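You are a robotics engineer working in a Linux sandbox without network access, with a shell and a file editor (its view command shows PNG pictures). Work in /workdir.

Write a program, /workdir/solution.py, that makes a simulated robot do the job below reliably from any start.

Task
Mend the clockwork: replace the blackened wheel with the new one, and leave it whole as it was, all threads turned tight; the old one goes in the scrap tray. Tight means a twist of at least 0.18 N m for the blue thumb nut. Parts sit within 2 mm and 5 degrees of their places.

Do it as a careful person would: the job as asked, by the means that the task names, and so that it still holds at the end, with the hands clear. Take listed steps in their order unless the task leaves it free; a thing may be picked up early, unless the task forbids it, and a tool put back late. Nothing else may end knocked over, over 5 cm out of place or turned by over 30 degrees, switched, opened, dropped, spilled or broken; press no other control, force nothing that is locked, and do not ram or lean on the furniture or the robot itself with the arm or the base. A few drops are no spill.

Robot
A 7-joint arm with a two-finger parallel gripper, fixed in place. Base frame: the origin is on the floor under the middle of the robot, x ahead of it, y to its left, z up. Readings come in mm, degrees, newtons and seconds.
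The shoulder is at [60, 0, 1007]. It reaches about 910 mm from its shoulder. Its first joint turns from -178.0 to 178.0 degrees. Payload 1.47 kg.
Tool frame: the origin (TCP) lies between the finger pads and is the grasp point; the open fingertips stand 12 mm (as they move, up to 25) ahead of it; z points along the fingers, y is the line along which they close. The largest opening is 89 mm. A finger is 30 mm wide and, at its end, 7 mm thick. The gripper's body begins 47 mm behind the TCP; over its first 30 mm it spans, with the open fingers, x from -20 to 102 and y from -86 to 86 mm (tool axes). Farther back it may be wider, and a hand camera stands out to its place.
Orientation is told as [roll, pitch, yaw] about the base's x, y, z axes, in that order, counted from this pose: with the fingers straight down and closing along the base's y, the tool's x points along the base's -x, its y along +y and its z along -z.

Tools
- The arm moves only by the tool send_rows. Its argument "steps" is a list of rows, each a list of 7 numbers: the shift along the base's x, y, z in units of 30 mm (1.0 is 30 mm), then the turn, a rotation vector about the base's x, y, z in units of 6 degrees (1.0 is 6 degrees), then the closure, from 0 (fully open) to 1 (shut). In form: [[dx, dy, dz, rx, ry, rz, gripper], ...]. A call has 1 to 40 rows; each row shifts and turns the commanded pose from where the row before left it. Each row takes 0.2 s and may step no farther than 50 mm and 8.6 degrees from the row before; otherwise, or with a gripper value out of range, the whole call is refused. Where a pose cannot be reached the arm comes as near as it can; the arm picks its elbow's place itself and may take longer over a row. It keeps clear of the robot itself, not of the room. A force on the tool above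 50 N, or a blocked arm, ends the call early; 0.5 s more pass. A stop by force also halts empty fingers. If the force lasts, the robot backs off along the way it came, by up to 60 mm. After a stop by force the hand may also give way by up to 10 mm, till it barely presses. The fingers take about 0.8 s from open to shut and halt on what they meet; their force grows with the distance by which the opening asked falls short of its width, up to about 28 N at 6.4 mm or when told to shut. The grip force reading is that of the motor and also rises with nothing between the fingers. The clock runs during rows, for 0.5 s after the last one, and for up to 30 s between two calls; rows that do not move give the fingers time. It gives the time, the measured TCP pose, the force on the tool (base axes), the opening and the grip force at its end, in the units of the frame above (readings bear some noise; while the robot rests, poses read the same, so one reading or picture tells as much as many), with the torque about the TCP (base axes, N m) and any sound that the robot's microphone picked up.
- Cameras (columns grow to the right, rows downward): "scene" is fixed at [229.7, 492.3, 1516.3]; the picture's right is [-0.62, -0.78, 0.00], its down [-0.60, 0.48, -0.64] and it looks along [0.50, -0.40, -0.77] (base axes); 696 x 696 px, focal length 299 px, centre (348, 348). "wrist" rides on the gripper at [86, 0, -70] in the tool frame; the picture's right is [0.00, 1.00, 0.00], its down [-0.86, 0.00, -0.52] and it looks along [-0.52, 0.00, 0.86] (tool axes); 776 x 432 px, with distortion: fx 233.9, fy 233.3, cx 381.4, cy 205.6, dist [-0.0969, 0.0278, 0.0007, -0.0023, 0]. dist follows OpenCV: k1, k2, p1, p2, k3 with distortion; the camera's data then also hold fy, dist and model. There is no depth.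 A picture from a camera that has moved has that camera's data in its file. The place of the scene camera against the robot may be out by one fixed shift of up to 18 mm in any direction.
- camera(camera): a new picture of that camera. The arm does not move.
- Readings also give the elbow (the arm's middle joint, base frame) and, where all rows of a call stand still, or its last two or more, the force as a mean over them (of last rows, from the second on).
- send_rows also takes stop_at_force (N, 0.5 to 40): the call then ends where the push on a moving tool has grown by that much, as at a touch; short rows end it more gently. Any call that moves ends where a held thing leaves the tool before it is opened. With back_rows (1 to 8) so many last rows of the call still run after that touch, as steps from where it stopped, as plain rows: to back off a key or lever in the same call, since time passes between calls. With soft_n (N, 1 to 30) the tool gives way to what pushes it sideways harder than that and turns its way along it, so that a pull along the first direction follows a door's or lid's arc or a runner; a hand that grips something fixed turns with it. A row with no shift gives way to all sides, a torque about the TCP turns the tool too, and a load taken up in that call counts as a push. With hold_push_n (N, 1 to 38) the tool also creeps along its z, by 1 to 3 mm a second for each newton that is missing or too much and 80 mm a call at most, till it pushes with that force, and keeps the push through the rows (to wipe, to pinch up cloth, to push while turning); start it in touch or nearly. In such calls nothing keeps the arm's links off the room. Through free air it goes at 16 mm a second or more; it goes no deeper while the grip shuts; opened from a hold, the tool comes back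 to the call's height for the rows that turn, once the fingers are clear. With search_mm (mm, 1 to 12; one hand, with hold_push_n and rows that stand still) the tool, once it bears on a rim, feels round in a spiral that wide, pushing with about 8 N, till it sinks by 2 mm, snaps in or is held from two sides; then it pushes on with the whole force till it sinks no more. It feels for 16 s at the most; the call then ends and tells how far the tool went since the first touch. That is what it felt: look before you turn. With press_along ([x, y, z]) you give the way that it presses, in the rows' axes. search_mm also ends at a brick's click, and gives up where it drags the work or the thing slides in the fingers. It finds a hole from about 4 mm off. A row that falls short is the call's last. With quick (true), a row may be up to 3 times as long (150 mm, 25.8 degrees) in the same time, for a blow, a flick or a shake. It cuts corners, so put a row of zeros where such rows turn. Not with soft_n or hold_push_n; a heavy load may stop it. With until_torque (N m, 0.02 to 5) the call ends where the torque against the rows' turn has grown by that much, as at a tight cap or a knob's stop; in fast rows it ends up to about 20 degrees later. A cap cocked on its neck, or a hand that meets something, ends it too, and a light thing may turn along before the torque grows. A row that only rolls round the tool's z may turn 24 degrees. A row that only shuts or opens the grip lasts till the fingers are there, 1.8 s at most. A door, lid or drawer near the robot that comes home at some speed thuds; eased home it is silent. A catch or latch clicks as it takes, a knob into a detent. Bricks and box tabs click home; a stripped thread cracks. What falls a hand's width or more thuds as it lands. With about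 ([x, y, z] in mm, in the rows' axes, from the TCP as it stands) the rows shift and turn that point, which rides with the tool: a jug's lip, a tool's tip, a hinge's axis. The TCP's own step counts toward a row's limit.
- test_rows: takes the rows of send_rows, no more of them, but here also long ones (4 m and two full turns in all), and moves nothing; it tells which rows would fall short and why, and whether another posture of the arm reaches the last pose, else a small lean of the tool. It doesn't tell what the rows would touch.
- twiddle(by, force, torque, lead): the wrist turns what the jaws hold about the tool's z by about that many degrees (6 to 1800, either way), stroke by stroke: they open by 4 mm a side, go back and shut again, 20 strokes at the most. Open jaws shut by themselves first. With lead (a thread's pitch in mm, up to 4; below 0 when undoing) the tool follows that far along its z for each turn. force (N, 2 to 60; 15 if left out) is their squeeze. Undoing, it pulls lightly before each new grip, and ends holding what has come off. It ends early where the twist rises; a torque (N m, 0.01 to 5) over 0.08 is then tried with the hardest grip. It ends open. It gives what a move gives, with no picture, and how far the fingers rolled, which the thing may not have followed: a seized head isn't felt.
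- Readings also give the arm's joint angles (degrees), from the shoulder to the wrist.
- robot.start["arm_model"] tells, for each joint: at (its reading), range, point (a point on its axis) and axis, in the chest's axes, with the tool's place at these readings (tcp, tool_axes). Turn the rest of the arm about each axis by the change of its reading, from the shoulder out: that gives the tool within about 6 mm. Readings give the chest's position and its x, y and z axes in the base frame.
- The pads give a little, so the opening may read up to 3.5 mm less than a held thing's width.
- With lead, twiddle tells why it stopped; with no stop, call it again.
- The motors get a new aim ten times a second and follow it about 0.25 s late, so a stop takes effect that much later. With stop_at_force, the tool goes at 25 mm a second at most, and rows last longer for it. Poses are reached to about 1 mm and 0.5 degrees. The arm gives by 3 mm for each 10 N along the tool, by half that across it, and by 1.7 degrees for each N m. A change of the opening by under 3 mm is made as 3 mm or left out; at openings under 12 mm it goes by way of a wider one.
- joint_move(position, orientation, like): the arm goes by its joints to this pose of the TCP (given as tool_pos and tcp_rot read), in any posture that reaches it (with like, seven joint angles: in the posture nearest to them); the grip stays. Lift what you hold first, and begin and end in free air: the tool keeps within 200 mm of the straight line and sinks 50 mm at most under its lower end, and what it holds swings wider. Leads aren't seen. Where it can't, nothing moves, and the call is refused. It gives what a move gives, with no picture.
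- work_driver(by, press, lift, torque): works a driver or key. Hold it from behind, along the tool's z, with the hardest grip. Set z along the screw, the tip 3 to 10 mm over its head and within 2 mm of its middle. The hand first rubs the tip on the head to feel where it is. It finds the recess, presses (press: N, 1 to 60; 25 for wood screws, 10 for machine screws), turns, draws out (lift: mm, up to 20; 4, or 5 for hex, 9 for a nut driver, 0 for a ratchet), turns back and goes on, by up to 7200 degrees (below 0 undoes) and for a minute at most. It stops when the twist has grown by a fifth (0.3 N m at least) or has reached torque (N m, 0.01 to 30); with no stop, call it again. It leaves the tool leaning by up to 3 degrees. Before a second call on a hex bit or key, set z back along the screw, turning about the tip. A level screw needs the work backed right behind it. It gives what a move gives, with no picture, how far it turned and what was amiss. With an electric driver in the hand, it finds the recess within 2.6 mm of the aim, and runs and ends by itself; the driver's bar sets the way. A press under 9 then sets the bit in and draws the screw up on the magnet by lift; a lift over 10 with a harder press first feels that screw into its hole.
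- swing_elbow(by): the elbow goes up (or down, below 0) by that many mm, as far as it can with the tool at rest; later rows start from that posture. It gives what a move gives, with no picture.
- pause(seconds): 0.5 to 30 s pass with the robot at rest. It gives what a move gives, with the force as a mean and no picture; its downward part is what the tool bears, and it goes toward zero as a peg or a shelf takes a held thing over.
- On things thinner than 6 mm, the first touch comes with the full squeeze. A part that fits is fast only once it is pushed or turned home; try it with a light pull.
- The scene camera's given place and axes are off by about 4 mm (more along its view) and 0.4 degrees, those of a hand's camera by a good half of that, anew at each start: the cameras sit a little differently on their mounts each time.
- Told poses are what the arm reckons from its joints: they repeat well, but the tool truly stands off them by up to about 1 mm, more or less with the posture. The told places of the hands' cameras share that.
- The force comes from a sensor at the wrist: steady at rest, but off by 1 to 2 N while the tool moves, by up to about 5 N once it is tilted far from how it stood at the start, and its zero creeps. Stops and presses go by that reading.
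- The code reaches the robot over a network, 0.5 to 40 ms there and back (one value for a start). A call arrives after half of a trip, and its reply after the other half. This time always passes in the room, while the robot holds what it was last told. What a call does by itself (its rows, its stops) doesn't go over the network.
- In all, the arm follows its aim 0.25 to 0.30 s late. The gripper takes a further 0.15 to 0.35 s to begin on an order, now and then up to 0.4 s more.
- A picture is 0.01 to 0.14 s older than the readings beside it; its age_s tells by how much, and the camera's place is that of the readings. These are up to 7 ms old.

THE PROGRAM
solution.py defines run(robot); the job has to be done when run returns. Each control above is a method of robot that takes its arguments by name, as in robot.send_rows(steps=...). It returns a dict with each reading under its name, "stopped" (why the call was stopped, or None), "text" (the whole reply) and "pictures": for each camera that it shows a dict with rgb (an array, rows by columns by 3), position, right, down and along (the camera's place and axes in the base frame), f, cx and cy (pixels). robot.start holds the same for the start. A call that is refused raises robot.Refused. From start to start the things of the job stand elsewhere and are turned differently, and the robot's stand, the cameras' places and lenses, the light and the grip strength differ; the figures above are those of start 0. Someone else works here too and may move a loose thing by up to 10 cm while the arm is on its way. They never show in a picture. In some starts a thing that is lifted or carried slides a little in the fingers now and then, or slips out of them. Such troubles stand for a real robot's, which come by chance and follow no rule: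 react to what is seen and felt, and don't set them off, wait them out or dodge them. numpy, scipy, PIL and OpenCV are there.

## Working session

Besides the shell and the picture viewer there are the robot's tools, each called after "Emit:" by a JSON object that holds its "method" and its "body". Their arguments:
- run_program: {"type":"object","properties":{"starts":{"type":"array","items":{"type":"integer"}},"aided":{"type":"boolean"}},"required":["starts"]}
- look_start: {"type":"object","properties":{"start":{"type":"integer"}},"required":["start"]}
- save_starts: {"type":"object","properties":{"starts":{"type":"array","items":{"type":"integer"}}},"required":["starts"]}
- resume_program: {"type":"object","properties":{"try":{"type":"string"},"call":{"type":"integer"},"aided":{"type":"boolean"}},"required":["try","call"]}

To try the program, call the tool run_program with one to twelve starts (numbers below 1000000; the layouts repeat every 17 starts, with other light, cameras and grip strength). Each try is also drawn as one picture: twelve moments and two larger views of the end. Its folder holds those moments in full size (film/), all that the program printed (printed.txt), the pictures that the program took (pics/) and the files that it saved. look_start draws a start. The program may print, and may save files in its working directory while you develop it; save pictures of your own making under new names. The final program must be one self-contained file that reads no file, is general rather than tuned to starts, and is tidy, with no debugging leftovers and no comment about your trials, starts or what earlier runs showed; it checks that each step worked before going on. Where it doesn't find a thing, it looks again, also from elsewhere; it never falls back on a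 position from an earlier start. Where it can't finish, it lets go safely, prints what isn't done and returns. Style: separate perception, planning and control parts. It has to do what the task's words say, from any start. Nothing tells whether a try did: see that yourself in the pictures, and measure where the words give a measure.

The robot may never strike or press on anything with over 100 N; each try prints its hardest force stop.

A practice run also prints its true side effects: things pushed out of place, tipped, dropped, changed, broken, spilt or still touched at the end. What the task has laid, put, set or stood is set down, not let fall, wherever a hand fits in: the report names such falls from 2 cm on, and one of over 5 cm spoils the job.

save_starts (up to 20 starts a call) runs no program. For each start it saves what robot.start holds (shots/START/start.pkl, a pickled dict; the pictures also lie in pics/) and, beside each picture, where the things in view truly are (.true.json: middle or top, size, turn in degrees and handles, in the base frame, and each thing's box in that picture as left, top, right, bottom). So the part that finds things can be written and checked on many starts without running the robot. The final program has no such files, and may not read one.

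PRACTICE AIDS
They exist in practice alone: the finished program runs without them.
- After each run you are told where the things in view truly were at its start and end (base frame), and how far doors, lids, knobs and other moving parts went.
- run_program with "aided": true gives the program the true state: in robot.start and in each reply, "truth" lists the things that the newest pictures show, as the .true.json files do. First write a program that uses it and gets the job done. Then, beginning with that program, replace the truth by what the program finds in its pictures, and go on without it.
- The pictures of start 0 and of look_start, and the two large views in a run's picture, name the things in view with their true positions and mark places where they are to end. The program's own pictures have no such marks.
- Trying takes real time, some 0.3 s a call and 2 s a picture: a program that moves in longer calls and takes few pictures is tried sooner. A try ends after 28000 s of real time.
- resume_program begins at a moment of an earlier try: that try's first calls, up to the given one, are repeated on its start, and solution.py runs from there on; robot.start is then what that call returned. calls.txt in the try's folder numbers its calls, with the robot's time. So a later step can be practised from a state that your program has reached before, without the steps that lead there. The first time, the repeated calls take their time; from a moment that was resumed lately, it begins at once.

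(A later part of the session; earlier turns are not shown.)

```bash
cd /workdir; cat dev/src/f_plan.py
```

```text
# ======================================================================================
# Planning
# ======================================================================================

SHOULDER = np.array([60.0, 0.0, 1007.0])
UPPER_ARM, FOREARM, WRIST_OFFSET, WRIST_BEHIND_TCP = 297.0, 351.0, 70.0, 247.0
REACH = 712.0
STROKE = 144.0
SAFE_HEIGHT = BENCH + CLOCK_TOP + 12
LOOK_HEIGHT = BENCH + 125
SWEEPS = ((8, 28, 48), (-4, 18, 38), (-52, -32, -12), (58, 78, 98))
LEANS = range(-56, 29, 4)


def tool_pose(position, yaw, lean=0.0):
    """The fingers point down; a lean above 0 lowers the camera's side of the hand."""
    return pose_of(position, turn(yaw * UP) @ turn((0, -lean, 0)) @ FINGERS_DOWN)


def bearing(position):
    return heading(position - SHOULDER)


def attitude(tool):
    """A tool pose's lean, and its yaw counted so that the last joint's dead zone is never crossed."""
    yaw, ahead = heading(tool[:, 1]) - 90, bearing(tool[:3, 3])
    lean = np.degrees(np.arctan2(tool[:3, 2] @ direction(yaw), -tool[2, 2]))
    return ahead - (ahead - yaw - 4) % 360 - 4, lean


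def overreach(tool):
    """By how much a pose lies beyond the arm's easy reach."""
    return max(0.0, np.linalg.norm(apply(tool, [0, 0, -WRIST_BEHIND_TCP]) - SHOULDER) - REACH)


def within_reach(tool):
    """The pose, drawn towards the robot as far as the reach asks."""
    while overreach(tool) > 0:
        tool = shifted(tool, -2 * direction(bearing(tool[:3, 3])))
    return tool


def wrist_strain(tool):
    """How near the fingers come to pointing along the forearm, past which the wrist would flip over."""
    wrist = apply(tool, [0, 0, -WRIST_BEHIND_TCP]) - SHOULDER
    span = np.linalg.norm(wrist) - WRIST_OFFSET
    bend = np.arccos(np.clip((span ** 2 + FOREARM ** 2 - UPPER_ARM ** 2) / (2 * span * FOREARM), -1, 1))
    dip = bend - np.arcsin(wrist[2] / np.linalg.norm(wrist))
    under_forearm = -np.sin(dip) * direction(heading(wrist)) - np.cos(dip) * UP
    return max(0.0, 0.25 - tool[:3, 2] @ under_forearm)


def awkwardness(tool):
    """A cost that keeps the camera on the robot's left and the wrist off its limits."""
    behind = bearing(tool[:3, 3]) - attitude(tool)[0]
    return (0.02 * abs(behind - 70) + 0.1 * max(0, behind - 165) + 1000 * (not 8 <= behind <= 340)
            + 3 * np.linalg.norm(tool[:2, 2]) + 300 * wrist_strain(tool))


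def path(start, goal, step, turn_step=7.5):
    """Poses along a straight line, the hand turning evenly on the way."""
    first, last = (np.array([*pose[:3, 3], *attitude(pose)]) for pose in (start, goal))
    span = last - first
    count = int(np.ceil(max(np.linalg.norm(span[:3]) / step, np.linalg.norm(span[3:]) / turn_step, 1)))
    return [tool_pose(state[:3], *state[3:]) for state in np.linspace(first, last, count + 1)[1:]]


def flight(stops, step, turn_step=7.5):
    """A path through free air; it bends towards the robot where turning the hand would overstretch the arm."""
    poses = [pose for start, goal in zip(stops, stops[1:]) for pose in path(start, goal, step, turn_step)]
    return [*map(within_reach, poses[:-1]), poses[-1]]


def stroke_yaws(position):
    """The yaws between which the wrist turns a nut, clockwise end first."""
    return bearing(position) - 15 - STROKE, bearing(position) - 15


def views_round(centre, yaw):
    """Tool poses that show a spot from the front and from both sides."""
    back, side = direction(yaw), direction(yaw + 90)
    return [within_reach(tool_pose([*(centre + offset)[:2], LOOK_HEIGHT], yaw))
            for offset in (70 * back - 90 * side, -20 * back, 70 * back + 90 * side)]


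def calibration_views(clock):
    """Tool poses over the clockwork that differ widely in yaw."""
    over = [*clock.pose[:2, 3], LOOK_HEIGHT]
    return [within_reach(tool_pose(over, bearing(over) - behind)) for behind in (150, 85, 20)]


def survey_views(bearings):
    """High tool poses, with the camera looking steeply down on the bench."""
    return [tool_pose([*(SHOULDER + 540 * direction(angle))[:2], BENCH + 290], angle - 180, -15) for angle in bearings]


def surveyed_area(bearings):
    """The centre and the radius of what a survey shows well."""
    return SHOULDER + 560 * direction(np.mean(bearings)), 400


def by_neck(part, pose, yaw, lean=0.0):
    """The tool pose that takes a part by its neck.

    Where the fingers come aslant, a corner of the pads goes to the foot of the line that they hold.
    """
    tool = tool_pose((0, 0, 0), yaw, lean)
    slant = pose[:3, 2] @ tool[:3, 0]
    from_corner = min(PAD_HALF_WIDTH, 0.35 * (part.height - part.neck) / max(abs(slant), 1e-6))
    on_tips = [-np.sign(slant) * (PAD_HALF_WIDTH - from_corner), 0, fingertips(part.width)]
    return shifted(tool, apply(pose, (part.neck + from_corner * abs(slant)) * UP) - apply(tool, on_tips))


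def poised(part, tool):
    """The pose from which a grasp is begun, with the fingertips a little over the part."""
    lowest = apply(tool, hand_points(round(part.opening)))[:, 2].min()
    return shifted(tool, (part.corners(part.pose)[:, 2].max() + 10 - lowest) * UP)


class Grasp:
    """A way to hold a part: the tool pose that takes it, and the part's pose in the tool frame.

    A rough grasp is no good for fitting the part, but serves to stand it up on the bench.
    `flaw` is a cost for an unsure hold.
    """

    def __init__(self, part, pose, tool, width, is_rough=False, flaw=0.0):
        self.part, self.tool, self.held = part, tool, inverse(tool) @ pose
        self.width, self.opening, self.is_rough, self.flaw = width, width + 12, is_rough, flaw
        self.least_width = 0.8 if is_rough else width - 4.5

    def with_gaps(self, left, right):
        """The same grasp, begun with these gaps beside the part."""
        pose, tool = self.tool @ self.held, nudged(self.tool, [0, (left - right) / 2, 0, 0, 0, 0])
        grasp = Grasp(self.part, pose, tool, self.width, self.is_rough, self.flaw + 2 * (12 - left - right))
        grasp.opening = max(self.width + left + right, 13)
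        return grasp

    def aim(self):
        """The tool pose, moved along with the part if that has been seen anew."""
        part, before = self.part, self.tool @ self.held
        swing = heading(part.pose[:, 0]) - heading(before[:, 0]) if part.is_long else 0.0
        return pose_of(part.middle(), turn(swing * UP)) @ shifted(self.tool, -part.middle(before))

    def righting(self):
        """The lean that brings the part as near to upright as the hand can, and the tilt that is left then."""
        axis = self.held[:3, 2]
        if self.part.is_long:
            axis = np.cross(self.held[:3, 0], (0, -np.sign(self.held[0, 0]), 0))
        lean = np.clip(np.degrees(np.arctan2(-axis[0], -axis[2])), LEANS[0], LEANS[-1]) * (abs(axis[1]) < 0.7)
        return lean, np.degrees(np.arccos(np.clip(tool_pose((0, 0, 0), 0, lean)[2, :3] @ axis, -1, 1)))

    def lowest_point(self, tool):
        """The height of what is lowest of the hand and the part in it."""
        return min(self.part.underside(tool @ self.held), apply(tool, hand_points(round(self.width)))[:, 2].min())

    def fall(self):
        """How far the part has to drop when it is let go over the bench."""
        return self.part.underside(self.placing(np.zeros(3), 0) @ self.held)

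    def placing(self, position, yaw):
        """The tool pose that stands the part up on a position."""
        tool = tool_pose((0, 0, 0), yaw, self.righting()[0])
        return shifted(tool, position - [*self.part.middle(tool @ self.held)[:2], self.lowest_point(tool)])


def square_grasp(part, pose, yaw):
    return Grasp(part, pose, by_neck(part, pose, yaw), part.width)


def square_yaws(part, pose):
    """The yaws at which the fingers close squarely on a part's neck."""
    if part.is_long:
        return heading(pose[:, 0]) + np.array([0, 180])
    if tilt_of(pose) > 4:
        return heading(pose[:, 2]) + np.array([0, 180])
    return heading(pose[:, 0]) + np.arange(0, 360, 15)


def neck_grasps(part):
    """Grasps on a part's neck, with any lean; only one straight down on the bare bench is square."""
    on_bench = abs(part.pose[2, 3] - BENCH) + tilt_of(part.pose) < 0.1
    for yaw, lean in product(square_yaws(part, part.pose), LEANS) if tilt_of(part.pose) < 70 else ():
        tool = by_neck(part, part.pose, yaw, lean)
        slant = tilt_of(inverse(tool) @ part.pose)
        yield Grasp(part, part.pose, tool, part.width, bool(lean) or not on_bench, 0.3 * (180 - slant))


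def bar_grasps(bar):
    """Grasps across the bridge, anywhere along it and however it is rolled."""
    axes = Rotation.align_vectors([bar.pose[:3, 0], UP], [(1, 0, 0), UP], [np.inf, 1])[0].as_matrix()
    unrolled = pose_of(bar.middle(), axes) @ pose_of(-bar.middle(np.eye(4)))
    width = np.ptp(bar.corners(bar.pose) @ axes[:, 1])
    on_bench = abs(bar.pose[2, 3] - BENCH) + tilt_of(bar.pose) < 0.1
    for along, yaw, lean in product(range(-80, 81, 16), square_yaws(bar, unrolled), LEANS):
        tool = by_neck(bar, nudged(unrolled, [along, 0, 0, 0, 0, 0]), yaw, lean)
        flaw = 0.3 * (180 - tilt_of(inverse(tool) @ unrolled)) + 0.1 * abs(along)
        yield Grasp(bar, bar.pose, tool, width, bool(lean or along) or not on_bench, flaw)


def pinches(part, grid, heights):
    """Rough grasps on a round part's main body from any side, as deep as a height grid lets the fingers go.

    The fingers meet its rim or, where they close along its axis, the top of its faces.
    """
    body, corners = part.solids[0], part.corners(part.pose)
    for yaw, lean in product(heading(part.pose[:, 2]) + np.arange(0, 360, 15), (-56, -42, -28, -14, 0, 14, 28)):
        turned = tool_pose((0, 0, 0), yaw, lean)
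        _, closing, ahead = (inverse(part.pose) @ turned)[:3, :3].T
        askew = np.degrees(np.arcsin(min(abs(closing[2]), 1)))
        sides = [heading(-ahead)] if askew > 45 else [heading(closing), heading(-closing)]
        contacts = apply(part.pose, [[body.radius * direction(side) + height * UP
                                      for height in np.linspace(body.low, body.high, 3)] for side in sides])
        for along in (-10, 0, 10):
            tips = contacts.mean((0, 1)) + turned[:3, :3] @ [along, 0, 10]
            between = corners[corners[:, 2] > tips[2] - PAD_HALF_WIDTH * abs(turned[2, 0]) - 1] @ turned[:3, 1]
            width = np.ptp(between)
            tips += (between.min() + width / 2 - tips @ turned[:3, 1]) * turned[:3, 1]
            hand = apply(shifted(turned, tips - fingertips(width) * turned[:3, 2]), hand_points(round(width + 6)))
            tips += np.clip((grid.read(heights, hand) + BENCH + 1.5 - hand[:, 2]).max(), 0, 12) * UP
            x, _, z = np.moveaxis((contacts - tips) @ turned[:3, :3], -1, 0)
            bite = np.minimum(-z, PAD_HALF_WIDTH - np.abs(x)).max(1).min()
            if bite > 2:
                flaw = 10 + 0.03 * min(askew, 90 - askew) ** 2 + 1.5 * max(8 - bite, 0) ** 2
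                yield Grasp(part, part.pose, shifted(turned, tips - fingertips(width) * turned[:3, 2]), width, True, flaw)


class Planner:
    """Chooses grasps, places and ways that keep the hand clear of all that the scene holds.

    `spots` are the places kept for parts, and `tried` the tool poses that have not worked so far.
    """

    def __init__(self, scene):
        self.scene, self.spots, self.tried = scene, {}, []
        self.bench = self.tall = None

    def take_map(self, bench):
        self.bench, self.tall = bench, bench.grown(bench.fixed >= bench.TALL, 8) * bench.TALL

    def heights(self, *but):
        drawn = self.bench.draw([(thing, thing.pose) for thing in self.scene.things(*but)])
        return cv2.dilate(np.maximum(drawn, self.bench.fixed), self.bench.disc(4))

    def cost(self, tool, opening):
        return 5 * self.bench.clash(self.tall, tool, opening) + 20 * overreach(tool) + awkwardness(tool)

    def cost_at_bench(self, tool, opening, heights):
        return self.cost(tool, opening) + 2 * self.bench.clash(heights, tool, opening)

    def wary(self, cost, tool):
        """A cost, raised for each failed pose nearby that closes the same way, and more if it also leans alike."""
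        alike = [np.sum(tool[:3, 1:3] * other[:3, 1:3], 0) for other in self.tried
                 if np.linalg.norm((tool - other)[:2, 3]) < 30]
        repeats = sum((abs(closing) > 0.95) + (min(closing, pointing) > 0.95) * 1 for closing, pointing in alike)
        return (cost + 30) * (1 + repeats / 3)

    def grasps(self, part):
        """Ways to take a loose part, the best first: clear of things, and good for standing it up.

        The bridge is best taken so that it goes back the same way round.
        """
        heights, close = self.heights(part), Grid(part.middle(), 260, 1.0)
        exact = close.grown(close.draw([(thing, thing.pose) for thing in self.scene.things(part)]), 2)
        as_fitted = self.grasp_at_seat(part, self.scene.seat_of(part)).held

        def cost(grasp):
            swapped = part.is_long and grasp.held[:, 0] @ as_fitted[:, 0] < 0
            unfit = grasp.flaw + 25 * grasp.is_rough + grasp.righting()[1] + 1.5 * grasp.fall() + 20 * swapped
            return self.wary(unfit + 30 * close.clash(exact, grasp.tool, grasp.opening)
                             + self.cost_at_bench(grasp.tool, grasp.opening, heights), grasp.tool)

        grasps = bar_grasps(part) if part.is_long else [*neck_grasps(part), *pinches(part, close, exact)]
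        best = sorted(grasps, key=lambda grasp: cost(grasp.with_gaps(3, 3)))[:60]
        return sorted((grasp.with_gaps(*gaps) for grasp in best for gaps in product((3, 6), repeat=2)), key=cost)

    def grasp_at_seat(self, part, pose):
        """The grasp for a part at its seat: along the row of pins, or as near to that as may be."""
        seat = self.scene.seat_of(part)
        if part in self.scene.nuts:
            return square_grasp(part, pose, stroke_yaws(seat[:3, 3])[1])
        yaw = min(square_yaws(part, seat), key=lambda yaw: self.cost(by_neck(part, seat, yaw), part.opening)
                  + 0.05 * abs(wrapped(yaw - heading(seat[:, 0]), 180)))
        return square_grasp(part, pose, yaw)

    def look_round(self, centre, wanted=70):
        """Three tool poses that show a spot from different sides, if may be with the wanted turn of the wrist."""
        options = {behind: views_round(centre, bearing(centre) - behind) for behind in range(30, 170, 20)}
        return options[min(options, key=lambda behind: 0.1 * abs(behind - wanted)
                           + sum(self.cost(tool, FULLY_OPEN) for tool in options[behind]))]

    def routes(self, start, goal, opening):
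        """Ways to a goal, the best first: straight, or turning before, after, upright or nearer the robot."""
        turned_first = tool_pose(start[:3, 3], *attitude(goal))
        turned_last = tool_pose(goal[:3, 3], *attitude(start))
        upright = [within_reach(tool_pose(pose[:3, 3], attitude(pose)[0])) for pose in (start, goal)]
        inward = [shifted(pose, -120 * direction(bearing(pose[:3, 3]))) for pose in upright]

        def cost(stops):
            worst = max(5 * self.bench.clash(self.tall, pose, opening) + 300 * wrist_strain(pose)
                        for pose in flight([start, *stops], 25, 15))
            return worst + len(stops) + 1000 * any(awkwardness(pose) > 500 for pose in stops[:-1])

        return sorted(([*stops, goal] for stops in ([], [turned_first], [turned_last], upright, inward)), key=cost)

    def set_downs(self, grasp, spot, heights):
        """The costs and the tool poses for setting a held part down on a spot, the best first.

        A part that is left far from upright needs a second turn, so there has to be room for taking it again.
        """
        lean, tilt = grasp.righting()
        again = [(180, lean), (0, LEANS[0] + LEANS[-1] - lean)] if tilt > 30 else []

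        def cost(tool):
            tips, yaw = [0, 0, fingertips(grasp.width)], attitude(tool)[0]
            retakes = [tool_pose(apply(tool, tips) + 8 * UP, yaw + swing, new_lean) @ pose_of(-np.array(tips))
                       for swing, new_lean in again]
            later = min((self.cost_at_bench(retake, grasp.opening, heights) for retake in retakes), default=0)
            return self.wary(self.cost_at_bench(tool, grasp.opening, heights) + later, tool)

        tools = [grasp.placing(spot[:3, 3], yaw) for yaw in square_yaws(grasp.part, spot)]
        return sorted(((cost(tool), tool) for tool in tools), key=lambda item: item[0])

    def reserve(self, part, grasp=None):
        """Picks, keeps and gives a bare spot for a part: roomy, well in from the edge, near the clockwork."""
        bench, heights = self.bench, self.heights(part)
        heights = np.maximum(heights, bench.draw([item for item in self.spots.items() if item[0] is not part]))
        free = (heights == 0) & (bench.inland > 10)
        room = cv2.distanceTransform(free.astype(np.uint8), cv2.DIST_L2, 5) * bench.cell
        places = bench.points[::2, ::2][room[::2, ::2] > 24]
        radius = np.linalg.norm((places - SHOULDER)[:, :2], axis=1)
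        places = places[(radius > 330) & (radius < 690)]
        options = []
        for yaw in range(0, 180, 10) if part.is_long else [0]:
            length, need = (76, 22) if part.is_long else (0, max(part.radius + 9, 27))
            spine = places[:, None] + np.linspace(-length, length, 9)[:, None] * direction(yaw)
            spare, inland = bench.read(room, spine).min(1) - need, bench.read(bench.inland, spine).min(1)
            cost = (np.linalg.norm(places - self.scene.clock.pose[:3, 3], axis=1) / 12 + 8 * np.maximum(-spare, 0)
                    + np.maximum(12 - spare, 0) + np.maximum(130 - inland, 0) ** 2 / 50)
            options += [(cost[index], flat_pose(*places[index], yaw)) for index in np.argsort(cost)[:300:4]]
        options = sorted(options, key=lambda item: item[0])[:80]
        grasps = [square_grasp(part, np.eye(4), 0)] + [grasp] * bool(grasp and grasp.is_rough)
        _, spot = min(options, key=lambda item: item[0] + 3 * np.mean(
            [self.set_downs(grasp, item[1], heights)[0][0] for grasp in grasps]))
        self.spots[part] = spot
        return spot

    def block(self, spot, radius):
        """Marks a spot that turned out not to be bare."""
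        near = np.linalg.norm(self.bench.points - spot[:3, 3], axis=2) < radius
        self.bench.fixed[near] = np.maximum(self.bench.fixed[near], self.bench.CLUTTER)

    def hindrance(self, clock_pose, margin):
        """How badly reach and tall things hinder the turning of the nuts, with the clockwork at a pose."""
        total = 0.0
        for nut in self.scene.nuts:
            seat = clock_pose @ pose_of(nut.seat)
            tools = [by_neck(nut, seat, yaw) for yaw in np.linspace(*stroke_yaws(seat[:3, 3]), 9)]
            total += max(self.bench.clash(self.tall, tool, nut.opening + 2 * margin) for tool in tools)
            total += overreach(shifted(tools[0], 25 * UP + margin * direction(bearing(seat[:3, 3]))))
        return total

    def working_place(self):
        """Where the clockwork should stand for the work: where it is, or the least slide away."""
        clock, bench = self.scene.clock, self.bench
        if self.hindrance(clock.pose, 0) == 0:
            return clock.pose
        mounted = [part for part in self.scene.parts if part.mounted]
        blocked = bench.grown(self.heights(clock, *mounted) > 0, 4) | (bench.inland < 0)
        plate = clock.solids[0]
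        footprint = np.array(list(product(*map(np.linspace, plate.low, plate.high, (20, 15, 1)))))
        standing = bench.read(blocked, apply(clock.pose, footprint)).sum()

        def slid(move, share=1.0):
            return shifted(nudged(clock.pose, [0, 0, 0, 0, 0, share * move[2]]), [share * move[0], share * move[1], 0])

        def effort(move):
            bumps = max(bench.read(blocked, apply(slid(move, share), footprint)).sum() for share in (0.3, 0.6, 1))
            return np.hypot(*move[:2]) + 1.5 * abs(move[2]) + 25 * max(bumps - standing, 0)

        moves = sorted((effort(move), move) for move in product(range(-96, 97, 8), range(-96, 97, 8), (-12, 0, 12)))
        best = (np.inf, None)
        for cost, move in moves:
            if cost >= best[0]:
                break
            best = min(best, (cost + 10 * self.hindrance(slid(move), 10), move))
        return slid(best[1])
```

```bash
cd /workdir; cat dev/src/g_control.py
```

```text
# ======================================================================================
# Control
# ======================================================================================

class Setback(Exception):
    """A step did not work; it may be tried again."""


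class Unfinished(Exception):
    """The job cannot be carried further."""


class Arm:
    """The robot's controls in terms of poses; it notices when a held part is gone."""

    def __init__(self, robot):
        self.robot, self.mount = robot, np.zeros(6)
        self.closure, self.grasp = 0.0, None
        self.note(robot.start)

    @property
    def load(self):
        return self.grasp and self.grasp.part

    def note(self, reading):
        self.opening, self.twist, stopped = reading["opening"], reading["ft_torque"][2], reading.get("stopped")
        rotation = Rotation.from_euler("xyz", reading["tcp_rot"], degrees=True).as_matrix()
        self.pose = pose_of(reading["tool_pos"], rotation @ FINGERS_DOWN)
        if self.grasp:
            self.load.pose = self.pose @ self.grasp.held
            if self.opening < self.grasp.least_width or "left the tool" in (stopped or ""):
                part, self.grasp = self.load, None
                raise Setback(f"the {part.name} slipped out of the fingers")
        return stopped

    def call(self, control, **arguments):
        """Runs a control and gives the reason if it was stopped."""
        try:
            return self.note(control(**arguments))
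        except self.robot.Refused as refusal:
            raise Setback(f"a move was refused: {refusal}") from refusal

    def row(self, shift=(0, 0, 0), rotation=(0, 0, 0)):
        return [float(value) for value in (*np.divide(shift, 30), *np.divide(rotation, 6), self.closure)]

    def rows(self, poses, share=1.0):
        turns = (Rotation.from_matrix(b[:3, :3] @ a[:3, :3].T).as_rotvec(degrees=True)
                 for a, b in zip([self.pose] + poses, poses))
        shifts = np.diff([pose[:3, 3] for pose in [self.pose] + poses], axis=0)
        return [self.row(share * shift, share * rotation) for shift, rotation in zip(shifts, turns)]

    def send(self, rows, **options):
        for first in range(0, len(rows), 40):
            stopped = self.call(self.robot.send_rows, steps=rows[first:first + 40], **options)
            if stopped:
                return stopped
        return None

    def move(self, goal):
        for _ in range(3):
            stopped = self.send(self.rows(flight([self.pose, goal], 12 if self.load else 34)))
            if np.linalg.norm(self.pose[:3, 3] - goal[:3, 3]) < 8 and angle_between(self.pose, goal) < 5:
                return
            if stopped:
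                break
        raise Setback(f"a move fell short ({stopped or 'out of reach'})")

    def feel(self, goal, force, step=1.5):
        """Moves gently until the push has grown by a force; tells whether it did."""
        return bool(self.send(self.rows(path(self.pose, goal, step, step)), stop_at_force=force))

    def feel_for_hole(self):
        self.send([self.row()] * 10, hold_push_n=8, search_mm=3, press_along=[0, 0, -1])

    def settle(self, goal, tolerance=0.4):
        """Takes out what a move has left of the way to a goal; tells whether the hand is near it."""
        for _ in range(5):
            miss = inverse(goal) @ self.pose
            if max(np.hypot(*miss[:2, 3]), abs(miss[2, 3]) / 2, angle_between(self.pose, goal)) < tolerance:
                break
            self.send(self.rows(path(self.pose, goal, 10), 0.8))
        return np.linalg.norm((self.pose - goal)[:3, 3]) < 3.5

    def roll(self, angle, rise=0.0, step=24.0, **options):
        """Turns the hand about the upright; tells whether that was stopped."""
        count = max(1, int(np.ceil(abs(angle) / step)))
        return bool(self.send([self.row(rise / count * UP, angle / count * UP)] * count, **options))

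    def jump(self, goal):
        """Goes through free air by the joints, into a posture with the elbow up."""
        ahead, (yaw, _) = bearing(goal[:3, 3]), attitude(goal)
        angles = Rotation.from_matrix(goal[:3, :3] @ FINGERS_DOWN).as_euler("xyz", degrees=True)
        self.call(self.robot.joint_move, position=goal[:3, 3].tolist(), orientation=angles.tolist(),
                  like=[float(ahead), 20, 0, 80, 0, 80, float(ahead - yaw - 180)])

    def can_reach(self, goals):
        rows = self.rows(flight([self.pose, *goals], 60, 20))
        return "would fall short" not in self.robot.test_rows(steps=rows[:40])

    def open(self, width):
        self.closure, self.grasp = 1 - width / FULLY_OPEN, None
        if abs(self.opening - width) > 2:
            self.send([self.row()])

    def shut(self, grasp):
        """Shuts the fingers, and checks that they hold something of a grasp's width."""
        self.closure = 1.0
        self.send([self.row()])
        if not grasp.least_width < self.opening < grasp.width + 2.5:
            self.open(max(grasp.opening, self.opening + 4))
            raise Setback(f"the fingers missed the {grasp.part.name}")

    def hold(self, grasp, pose):
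        """From now on a grasp's part, at this pose, rides with the tool."""
        self.grasp, grasp.held, grasp.part.pose = grasp, inverse(self.pose) @ pose, pose

    def wait(self, seconds):
        self.call(self.robot.pause, seconds=seconds)

    def look(self):
        picture = self.robot.camera(camera="wrist")["pictures"]["wrist"]
        return View(picture, self.pose, self.opening, self.mount)


class Pilot:
    """Takes the hand from place to place: up, across above the clockwork's height, and gently down."""

    def __init__(self, arm, planner):
        self.arm, self.planner = arm, planner

    def aloft(self, pose, *other_poses):
        """A pose raised so that the hand and its load clear the clockwork, in any of these attitudes."""
        points = hand_points(round(self.arm.opening))
        if self.arm.load:
            points = np.concatenate([points, self.arm.load.corners(self.arm.grasp.held)])
        level = SAFE_HEIGHT - min((points @ other[2, :3]).min() for other in (pose, *other_poses))
        return within_reach(shifted(pose, max(level - pose[2, 3], 0) * UP))

    def rise(self, *next_poses):
        if self.arm.closure == 1 and not self.arm.load:
            self.arm.open(self.arm.opening + 14)
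        goal = self.aloft(self.arm.pose, *next_poses)
        if goal[2, 3] > self.arm.pose[2, 3] + 3 and self.arm.feel(goal, 12, 5):
            raise Setback("the hand is caught on something")

    def travel(self, goal):
        self.rise(goal)
        routes = self.planner.routes(self.arm.pose, self.aloft(goal, self.arm.pose), self.arm.opening)
        for stop in next(filter(self.arm.can_reach, routes), routes[0]):
            self.arm.move(stop)

    def approach(self, goal):
        self.travel(goal)
        if self.arm.feel(goal, 6, 5):
            raise Setback("something is in the hand's way")

    def first_in_reach(self, tools):
        """The index of the first tool pose that the arm can come down to; it counts as tried from then on."""
        for index, tool in enumerate(tools[:60]):
            start = self.aloft(self.arm.pose, tool)
            route = self.planner.routes(start, self.aloft(tool, self.arm.pose), self.arm.opening)[0]
            if self.arm.can_reach([start, *route, tool]):
                self.planner.tried.append(tool)
                return index
        raise Setback("the place is out of the arm's reach")

    def open(self, width):
        """Changes the opening of the empty hand, clear of everything."""
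        self.rise()
        self.arm.open(width)

    def grip(self, grasp):
        """Comes straight down round a part and shuts the fingers, which centre it between them."""
        arm, part, tool = self.arm, grasp.part, grasp.aim()
        arm.settle(shifted(tool, (arm.pose[2, 3] - tool[2, 3]) * UP), 0.9)
        short = arm.feel(tool, 4, 4) * (arm.pose[2, 3] - tool[2, 3])
        if short > (6 if grasp.is_rough else 2) or not (short > 2 or arm.settle(tool)):
            raise Setback(f"the fingers did not get down to the {part.name}")
        arm.shut(grasp)
        self.planner.tried.clear()
        held = shifted(inverse(tool) @ part.pose, (inverse(arm.pose) @ tool)[:3, 3])
        arm.hold(grasp, arm.pose @ shifted(held, part.middle(held) * [0, -1, 0] * (not grasp.is_rough)))
```

```bash
cd /workdir; cat dev/src/h_job.py
```

```text
# ======================================================================================
# The job
# ======================================================================================

FAINT, LIKELY, SURE = 0.18, 0.27, 0.42
TIGHT, FIRM, SNUG = 0.18, 0.28, 0.08


class Lookout:
    """Takes the camera to where it can answer a question, and keeps the scene up to date."""

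    def __init__(self, scene, planner, pilot):
        self.scene, self.planner, self.pilot, self.arm = scene, planner, pilot, pilot.arm
        self.clutter = None

    def views_from(self, tools):
        if not self.arm.load:
            self.pilot.open(FULLY_OPEN)
        views = []
        for tool in tools:
            self.pilot.travel(tool)
            views.append(self.arm.look())
        return views

    def survey(self):
        """Finds the clockwork, calibrates the camera on it, maps the bench and finds the rest."""
        scene, arm, views = self.scene, self.arm, []
        for bearings in SWEEPS:
            tools = survey_views(bearings)
            arm.jump(tools[0])
            for tool in tools:
                arm.move(tool)
                views.append(arm.look())
            area = surveyed_area(bearings)
            score, pose = best_of(search(clockwork(True), views[-3:], *area, count=3))
            if score > SURE:
                break
        else:
            raise Unfinished("the clockwork cannot be found")
        scene.put_clock(pose)
        self.planner.take_map(BenchMap(views, scene))
        close = self.views_from(calibration_views(scene.clock))
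        score, pose = calibrate(pose, close)
        if score < SURE:
            arm.mount[:] = 0
            raise Setback("the clockwork is not where it was seen from afar")
        scene.put_clock(pose)
        for thing in (scene.tray, scene.new):
            score, pose = best_of(self.candidates(thing, views[-3:], *area))
            thing.pose = pose if score > FAINT else None
        self.find(scene.new)
        if scene.tray.pose is None:
            self.find(scene.tray)
        self.planner.take_map(BenchMap(views, scene))
        self.clutter = self.planner.bench.fixed > 0

    def candidates(self, thing, views, centre, radius, aloft=False):
        """Where a thing may lie, with scores; the places of the bench's own clutter count for less."""
        known = [other for other in self.scene.things(thing) if not (other.mounted and thing is self.scene.clock)]
        found = search(thing, views, centre, radius, known, aloft)
        if self.clutter is None:
            return found
        return [(score - 0.2 * self.planner.bench.read(self.clutter, thing.corners(pose)).mean(), pose)
                for score, pose in found]

    def find(self, thing):
        """Looks for a thing where it was last seen and then over the whole bench, and takes the best of it all."""
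        seen = [] if thing.pose is None else self.look_near(thing, thing.middle(), 0)
        for bearings in SWEEPS:
            if best_of(seen)[0] > (SURE if bearings is SWEEPS[0] else LIKELY):
                break
            views = self.views_from(survey_views(bearings))
            found = self.candidates(thing, views, *surveyed_area(bearings))
            for pose in distinct(thing, found, 80, 3, FAINT, by_tilt=False):
                if best_of(seen)[0] <= SURE:
                    seen += self.look_near(thing, thing.middle(pose), FAINT)
        score, pose = best_of(seen)
        if score < FAINT:
            raise Unfinished(f"the {thing.name} cannot be found")
        self.scene.record(thing, pose if thing is self.scene.clock else levelled(pose))

    def look_near(self, thing, centre, least_score):
        """Looks round a place, from other sides too while in doubt, and gives the best finding of each look.

        A finding counts for more if it bears out an earlier one.
        """
        seen, earlier = [], [] if thing.pose is None else [thing.middle()]
        for side in (70, 130, 30):
            score, pose = self.look_from(thing, centre, side)
            if score <= least_score:
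                if least_score:
                    break
                continue
            middle = thing.middle(pose)
            score += 0.12 * any(np.linalg.norm(middle - other) < 6 for other in earlier)
            seen.append((score, pose))
            earlier.append(middle)
            if score > SURE and np.linalg.norm((middle - centre)[:2]) < 35:
                break
            if best_of(seen)[0] > LIKELY:
                centre = thing.middle(best_of(seen)[1])
        return seen

    def look_from(self, thing, centre, side):
        """The best finding in three close views of a place."""
        scene, is_part = self.scene, isinstance(thing, Part)
        views, found = self.views_from(self.planner.look_round(centre, side)), []
        near_clock = is_part and np.linalg.norm((centre - scene.clock.middle())[:2]) < 200
        if near_clock and self.follow_clock(views) and scene.seat_is_free_for(thing):
            score, pose = on_its_pin(scene, thing, views)
            found += [(score + 0.1, pose)] * (score > FAINT)
        score, pose = best_of(found + self.candidates(thing, views, centre, 130, is_part))
        return score, right_way_up(thing, pose, views) if score > 0 and thing in scene.nuts else pose

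    def follow_clock(self, views):
        """Updates the clockwork's pose from close views; tells whether they show it."""
        score, pose = track_clock(self.scene, views)
        if score > 0.45:
            self.scene.put_clock(pose)
        return score > 0.45

    def check_clock(self):
        """Gives a view that shows the clockwork where it is thought to be."""
        view = self.arm.look()
        if not self.follow_clock([view]):
            self.find(self.scene.clock)
            raise Setback("the clockwork has moved")
        return view

    def check(self, thing):
        """Looks from where the hand is, to see that a thing is where it is thought to be."""
        if thing.mounted:
            view = self.check_clock()
            score, pose = on_its_pin(self.scene, thing, [view])
        else:
            view = self.arm.look()
            score, pose = confirm(self.scene, thing, view)
        thing.doubtful = score < (FAINT if thing.mounted or tilt_of(thing.pose) > 4 else LIKELY)
        if not thing.doubtful:
            thing.pose = pose
        return not thing.doubtful

    def make_sure_of(self, thing):
        if not self.check(thing):
            self.find(thing)

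    def visit(self, thing):
        self.pilot.travel(self.planner.look_round(thing.middle())[1])
        self.make_sure_of(thing)

    def check_load(self, view):
        """Sees how a squarely held part sits between the fingers."""
        if not self.arm.grasp.is_rough:
            score, pose = in_hand(self.arm.load, view)
            if score > FAINT:
                self.arm.hold(self.arm.grasp, pose)


class Job:
    """The steps of the repair. Each one starts from whatever state it finds, so it can be tried again."""

    def __init__(self, robot):
        self.scene, self.arm = Scene(), Arm(robot)
        self.planner = Planner(self.scene)
        self.pilot = Pilot(self.arm, self.planner)
        self.lookout = Lookout(self.scene, self.planner, self.pilot)
        self.home = None

    def steps(self):
        """What is to be done, as (words, action, the part that it handles)."""
        scene = self.scene
        yield "find the things", self.lookout.survey, None
        yield "make room for the work", self.make_room, None
        for part in (*scene.nuts, scene.bridge, scene.silver, scene.copper):
            yield f"take off the {part.name}", self.park, part
        yield "put the blackened wheel in the scrap tray", self.scrap, scene.old
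        for part in (scene.new, scene.copper, scene.silver, scene.bridge, *scene.nuts):
            yield f"fit the {part.name}", self.install, part
        yield "leave the clockwork in its place", self.put_back, None
        yield "see that the blackened wheel lies in the scrap tray", self.scrap, scene.old

    def persist(self, action, part, tries=10):
        for _ in range(tries):
            try:
                if part and part.doubtful:
                    self.arm.wait(1)
                    self.lookout.find(part)
                return action(part) if part else action()
            except Setback as setback:
                print(f"Setback: {setback}.")
                if part and self.arm.load is not part:
                    part.doubtful = True
        raise Unfinished("too many setbacks")

    def make_room(self):
        """Slides the clockwork to where both nuts can be turned, and keeps spots for the large parts."""
        goal = self.planner.working_place()
        if goal is not self.scene.clock.pose:
            self.home = self.scene.clock.pose if self.home is None else self.home
            self.slide_clock(goal)
        for part in (self.scene.bridge, self.scene.copper, self.scene.silver):
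            self.planner.reserve(part)

    def put_back(self):
        if self.home is not None:
            self.slide_clock(self.home)

    def slide_clock(self, goal):
        """Slides the whole clockwork over the bench by its bridge."""
        arm, scene = self.arm, self.scene
        self.grip_on_pin(scene.bridge)
        arm.grasp, grip = None, inverse(scene.clock.pose) @ arm.pose
        tool = goal @ grip
        tool[2, 3] = arm.pose[2, 3]
        if not arm.feel(tool, 30, 4):
            arm.settle(tool, 1.0)
        arm.open(scene.bridge.opening + 16)
        scene.put_clock(arm.pose @ inverse(grip))
        self.pilot.rise()
        self.lookout.check_clock()
        if np.linalg.norm(scene.clock.pose[:2, 3] - goal[:2, 3]) > 4:
            raise Setback("the clockwork did not slide all the way")

    def grip_on_pin(self, part):
        self.pilot.open(part.opening)
        grasp = self.planner.grasp_at_seat(part, part.pose)
        self.pilot.approach(poised(part, grasp.tool))
        self.lookout.check_clock()
        self.pilot.grip(grasp)

    def fetch(self, part):
        """Gets a part into the hand, off the clockwork or from where it lies."""
        if self.arm.load is part:
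            return
        if not part.mounted:
            self.pick_up(part)
            return
        self.grip_on_pin(part)
        if part in self.scene.nuts:
            self.unscrew(part)
        clear = part.entry - part.seat[2] - self.scene.rise_of(part) + 6
        if self.arm.feel(shifted(self.arm.pose, clear * UP), 12, 4):
            self.arm.open(part.opening)
            raise Setback(f"the {part.name} does not come off")
        part.mounted = False

    def fetch_squarely(self, part):
        """Gets a part into the hand the right way up, standing it up on the bench as often as that takes."""
        for _ in range(6):
            self.fetch(part)
            if not self.arm.grasp.is_rough:
                return
            self.park(part)
        raise Setback(f"the {part.name} will not stand up")

    def pick_up(self, part):
        grasps = self.planner.grasps(part)
        grasp = grasps[self.pilot.first_in_reach([grasp.tool for grasp in grasps])]
        self.pilot.open(grasp.opening)
        self.pilot.approach(poised(part, grasp.tool))
        if not self.lookout.check(part):
            raise Setback(f"the {part.name} is not where it was")
        self.pilot.grip(grasp)

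    def set_down(self, part, spot):
        """Stands the held part up on a spot, by touch, and lets go."""
        arm, grasp = self.arm, self.arm.grasp
        tools = [tool for _, tool in self.planner.set_downs(grasp, spot, self.planner.heights(part))]
        yaw, _ = attitude(tools[self.pilot.first_in_reach(tools)])

        def over_spot(rise):
            return grasp.placing(spot[:3, 3] + rise * UP, yaw)

        self.pilot.approach(over_spot(30))
        self.lookout.check_load(arm.look())
        touched = arm.feel(over_spot(10), 3, 4) or arm.feel(over_spot(-16), 2.5)
        if not (touched and self.is_down_to(spot[2, 3] + (15 if grasp.is_rough else 5))):
            self.planner.block(spot, 25)
            raise Setback(f"the spot for the {part.name} is not clear")
        self.planner.tried.clear()
        on_edge = part.is_long and arm.opening < 0.75 * part.width
        arm.open(grasp.width + 16)
        if on_edge:
            self.topple()
        arm.feel(poised(part, arm.pose), 8, 5)
        if grasp.is_rough:
            self.lookout.find(part)
        else:
            part.pose = flat_pose(*part.pose[:2, 3], spot[2, 3], heading(part.pose[:, 0]))
            self.lookout.make_sure_of(part)

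    def topple(self):
        """Tips over a bar that stands on edge between the open fingers, with a rising stroke to one side."""
        arm = self.arm
        low = apply(arm.pose, hand_points(round(arm.opening)))[:, 2].min()
        arm.feel(shifted(arm.pose, (BENCH + 6 - low) * UP), 3)
        arm.feel(shifted(arm.pose, (arm.opening / 2 + 12) * arm.pose[:3, 1] + 11 * UP), 10)

    def is_down_to(self, height):
        """Whether the held part has come down to a height, if only by sliding in the fingers."""
        arm = self.arm
        if arm.grasp.lowest_point(arm.pose) > height:
            self.lookout.check_load(arm.look())
        return arm.grasp.lowest_point(arm.pose) <= height

    def park(self, part):
        self.fetch(part)
        self.set_down(part, self.planner.reserve(part, self.arm.grasp))
        del self.planner.spots[part]

    def scrap(self, wheel):
        """Sets a wheel down in the scrap tray, unless it is seen to lie there."""
        tray = self.scene.tray
        if self.arm.load is not wheel and self.scene.is_in_tray(wheel):
            self.lookout.visit(tray)
            self.lookout.make_sure_of(wheel)
            if self.scene.is_in_tray(wheel):
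                return
        self.fetch_squarely(wheel)
        self.lookout.visit(tray)
        self.set_down(wheel, shifted(tray.pose, TRAY_FLOOR * UP))
        self.lookout.make_sure_of(tray)
        if not self.scene.is_in_tray(wheel):
            raise Setback(f"the {wheel.name} is not in the scrap tray")

    def install(self, part):
        """Puts a part in its place, turns it tight if it is a nut, and sees that it sits right down."""
        arm, scene = self.arm, self.scene
        rest = THREAD_LENGTH if part in scene.nuts else 0.0
        if not scene.is_seated(part, rest):
            self.fetch_squarely(part)
            self.insert(part, rest)
        elif part in scene.nuts:
            self.grip_on_pin(part)
        else:
            return
        fast = part not in scene.nuts or self.screw_down(part)
        arm.open(part.opening)
        arm.feel(poised(part, arm.pose), 8, 5)
        self.lookout.make_sure_of(part)
        if not (fast and scene.is_seated(part)):
            if part.mounted:
                self.park(part)
            raise Setback(f"the {part.name} did not go right home")

    def insert(self, part, rest):
        """Lowers the held part over its pin or stud until it is `rest` above its seat."""
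        arm, scene, entry = self.arm, self.scene, part.entry - part.seat[2]
        yaw, _ = attitude(self.planner.grasp_at_seat(part, scene.seat_of(part)).tool)

        def over_seat(rise):
            seat = scene.seat_of(part)
            along = wrapped(heading(seat[:, 0]) - yaw, 180) if part.is_long else 0.0
            return arm.grasp.placing(seat[:3, 3] + rise * UP, yaw + along)

        self.pilot.approach(over_seat(entry + 12))
        self.lookout.check_load(self.lookout.check_clock())
        arm.feel(over_seat(entry + 4), 4, 3)
        home = scene.seat_of(part)[2, 3] + rest + min(3, (entry - rest) / 2)
        if not (arm.settle(over_seat(entry + 4), 0.35) and self.work_down(over_seat(rest - 3), home)):
            self.park(part)
            raise Setback(f"the {part.name} does not go on")
        part.mounted = True

    def work_down(self, goal, home):
        """Lowers the held part, feeling for its hole if it stops short; tells whether it got down to a height."""
        arm, part = self.arm, self.arm.load
        arm.feel(goal, 3)
        for _ in range(2):
            if self.is_down_to(home):
                return True
            arm.feel_for_hole()
            if part.pose[2, 3] > home:
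                arm.feel(shifted(arm.pose, (home - 6 - part.pose[2, 3]) * UP), 5)
        return self.is_down_to(home)

    def comes_free(self, nut):
        """Pulls lightly on a nut in the fingers, and tells whether it came off its stud."""
        arm, low = self.arm, self.arm.pose[2, 3]
        arm.hold(square_grasp(nut, nut.pose, attitude(arm.pose)[0]), nut.pose)
        arm.feel(shifted(arm.pose, 9 * UP), 5, 3)
        nut.mounted = arm.pose[2, 3] < low + 7
        return not nut.mounted

    def regrip(self, nut, rise, yaw):
        """Lets go of a nut on its stud, winds the wrist to a yaw and takes the nut again."""
        arm = self.arm
        nut.pose = shifted(self.scene.seat_of(nut), rise * UP)
        grasp = square_grasp(nut, nut.pose, yaw)
        arm.open(grasp.opening)
        arm.roll(yaw - attitude(arm.pose)[0])
        arm.settle(grasp.tool, 0.9)
        idle_twist = arm.twist
        arm.shut(grasp)
        return idle_twist

    def unscrew(self, nut):
        """Undoes a nut stroke by stroke; near the end of its thread, light pulls tell when it is free."""
        arm, lead = self.arm, PITCH * STROKE / 360
        start, _ = stroke_yaws(nut.pose[:3, 3])
        for rise in np.arange(self.scene.rise_of(nut), 2 * THREAD_LENGTH + 2, lead):
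            if rise > THREAD_LENGTH - 0.6 and self.comes_free(nut):
                return
            self.regrip(nut, min(rise, THREAD_LENGTH + 2), start)
            arm.roll(STROKE, lead)
        arm.open(nut.opening)
        raise Setback(f"the {nut.name} does not come off its thread")

    def start_thread(self, nut):
        """Turns a nut under a light push, and makes sure that its thread has taken before it is let go."""
        self.arm.roll(-STROKE, hold_push_n=4)
        self.arm.send([self.arm.row(UP)])
        if self.comes_free(nut):
            raise Setback(f"the {nut.name} has not taken its thread")

    def screw_down(self, nut):
        """Runs a nut down stroke by stroke; tells whether it got tight."""
        arm, lead = self.arm, PITCH * STROKE / 360
        _, start = stroke_yaws(nut.pose[:3, 3])
        height = min(self.scene.rise_of(nut), THREAD_LENGTH)
        if height > THREAD_LENGTH - 2:
            self.start_thread(nut)
        for stroke in range(1, 22):
            rise = max(height - stroke * lead, 0)
            self.regrip(nut, rise, start)
            if arm.roll(-STROKE, -lead, until_torque=SNUG) and self.tighten(nut, rise, start):
                return True
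        return False

    def tighten(self, nut, rise, yaw):
        """Turns a nut in small steps until the twist is well over what counts as tight."""
        idle_twist, twists = self.regrip(nut, rise, yaw - 30), []
        while len(twists) < 30 and sum(twist >= FIRM for twist in twists) < 2:
            self.arm.roll(-3, step=1.5)
            twists.append(self.arm.twist - idle_twist)
            if len(twists) >= 8 and max(twists[-8:]) < SNUG:
                return False
        print(f"The {nut.name} took a twist of {max(twists):.2f} N m.")
        return sorted(twists)[-2] > TIGHT + 0.04

    def put_away(self):
        if self.arm.load and not self.arm.load.mounted:
            self.park(self.arm.load)

    def let_go(self):
        """Opens the fingers, after lowering what they hold until it rests on something."""
        arm = self.arm
        if arm.load:
            arm.feel(shifted(arm.pose, (BENCH - 10 - arm.load.pose[2, 3]) * UP), 3, 3)
        arm.open(min(arm.opening + 12, FULLY_OPEN))

    def stand_clear(self):
        if self.planner.bench:
            self.pilot.travel(survey_views([bearing(self.arm.pose[:3, 3])])[0])

    def withdraw(self):
        """Sets down whatever is still held, and takes the hand up and away."""
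        for action in (self.put_away, self.let_go, self.stand_clear):
            try:
                self.persist(action, None, tries=3)
            except Exception as trouble:
                print(f"While withdrawing: {trouble}.")


def run(robot):
    job = Job(robot)
    steps = list(job.steps())
    try:
        while steps:
            job.persist(*steps[0][1:])
            steps.pop(0)
        print("The clockwork is mended, and the blackened wheel lies in the scrap tray.")
    except Exception as reason:
        print(f"Stopped: {reason}. Not done: {'; '.join(words for words, _, _ in steps)}.")
    job.withdraw()
```

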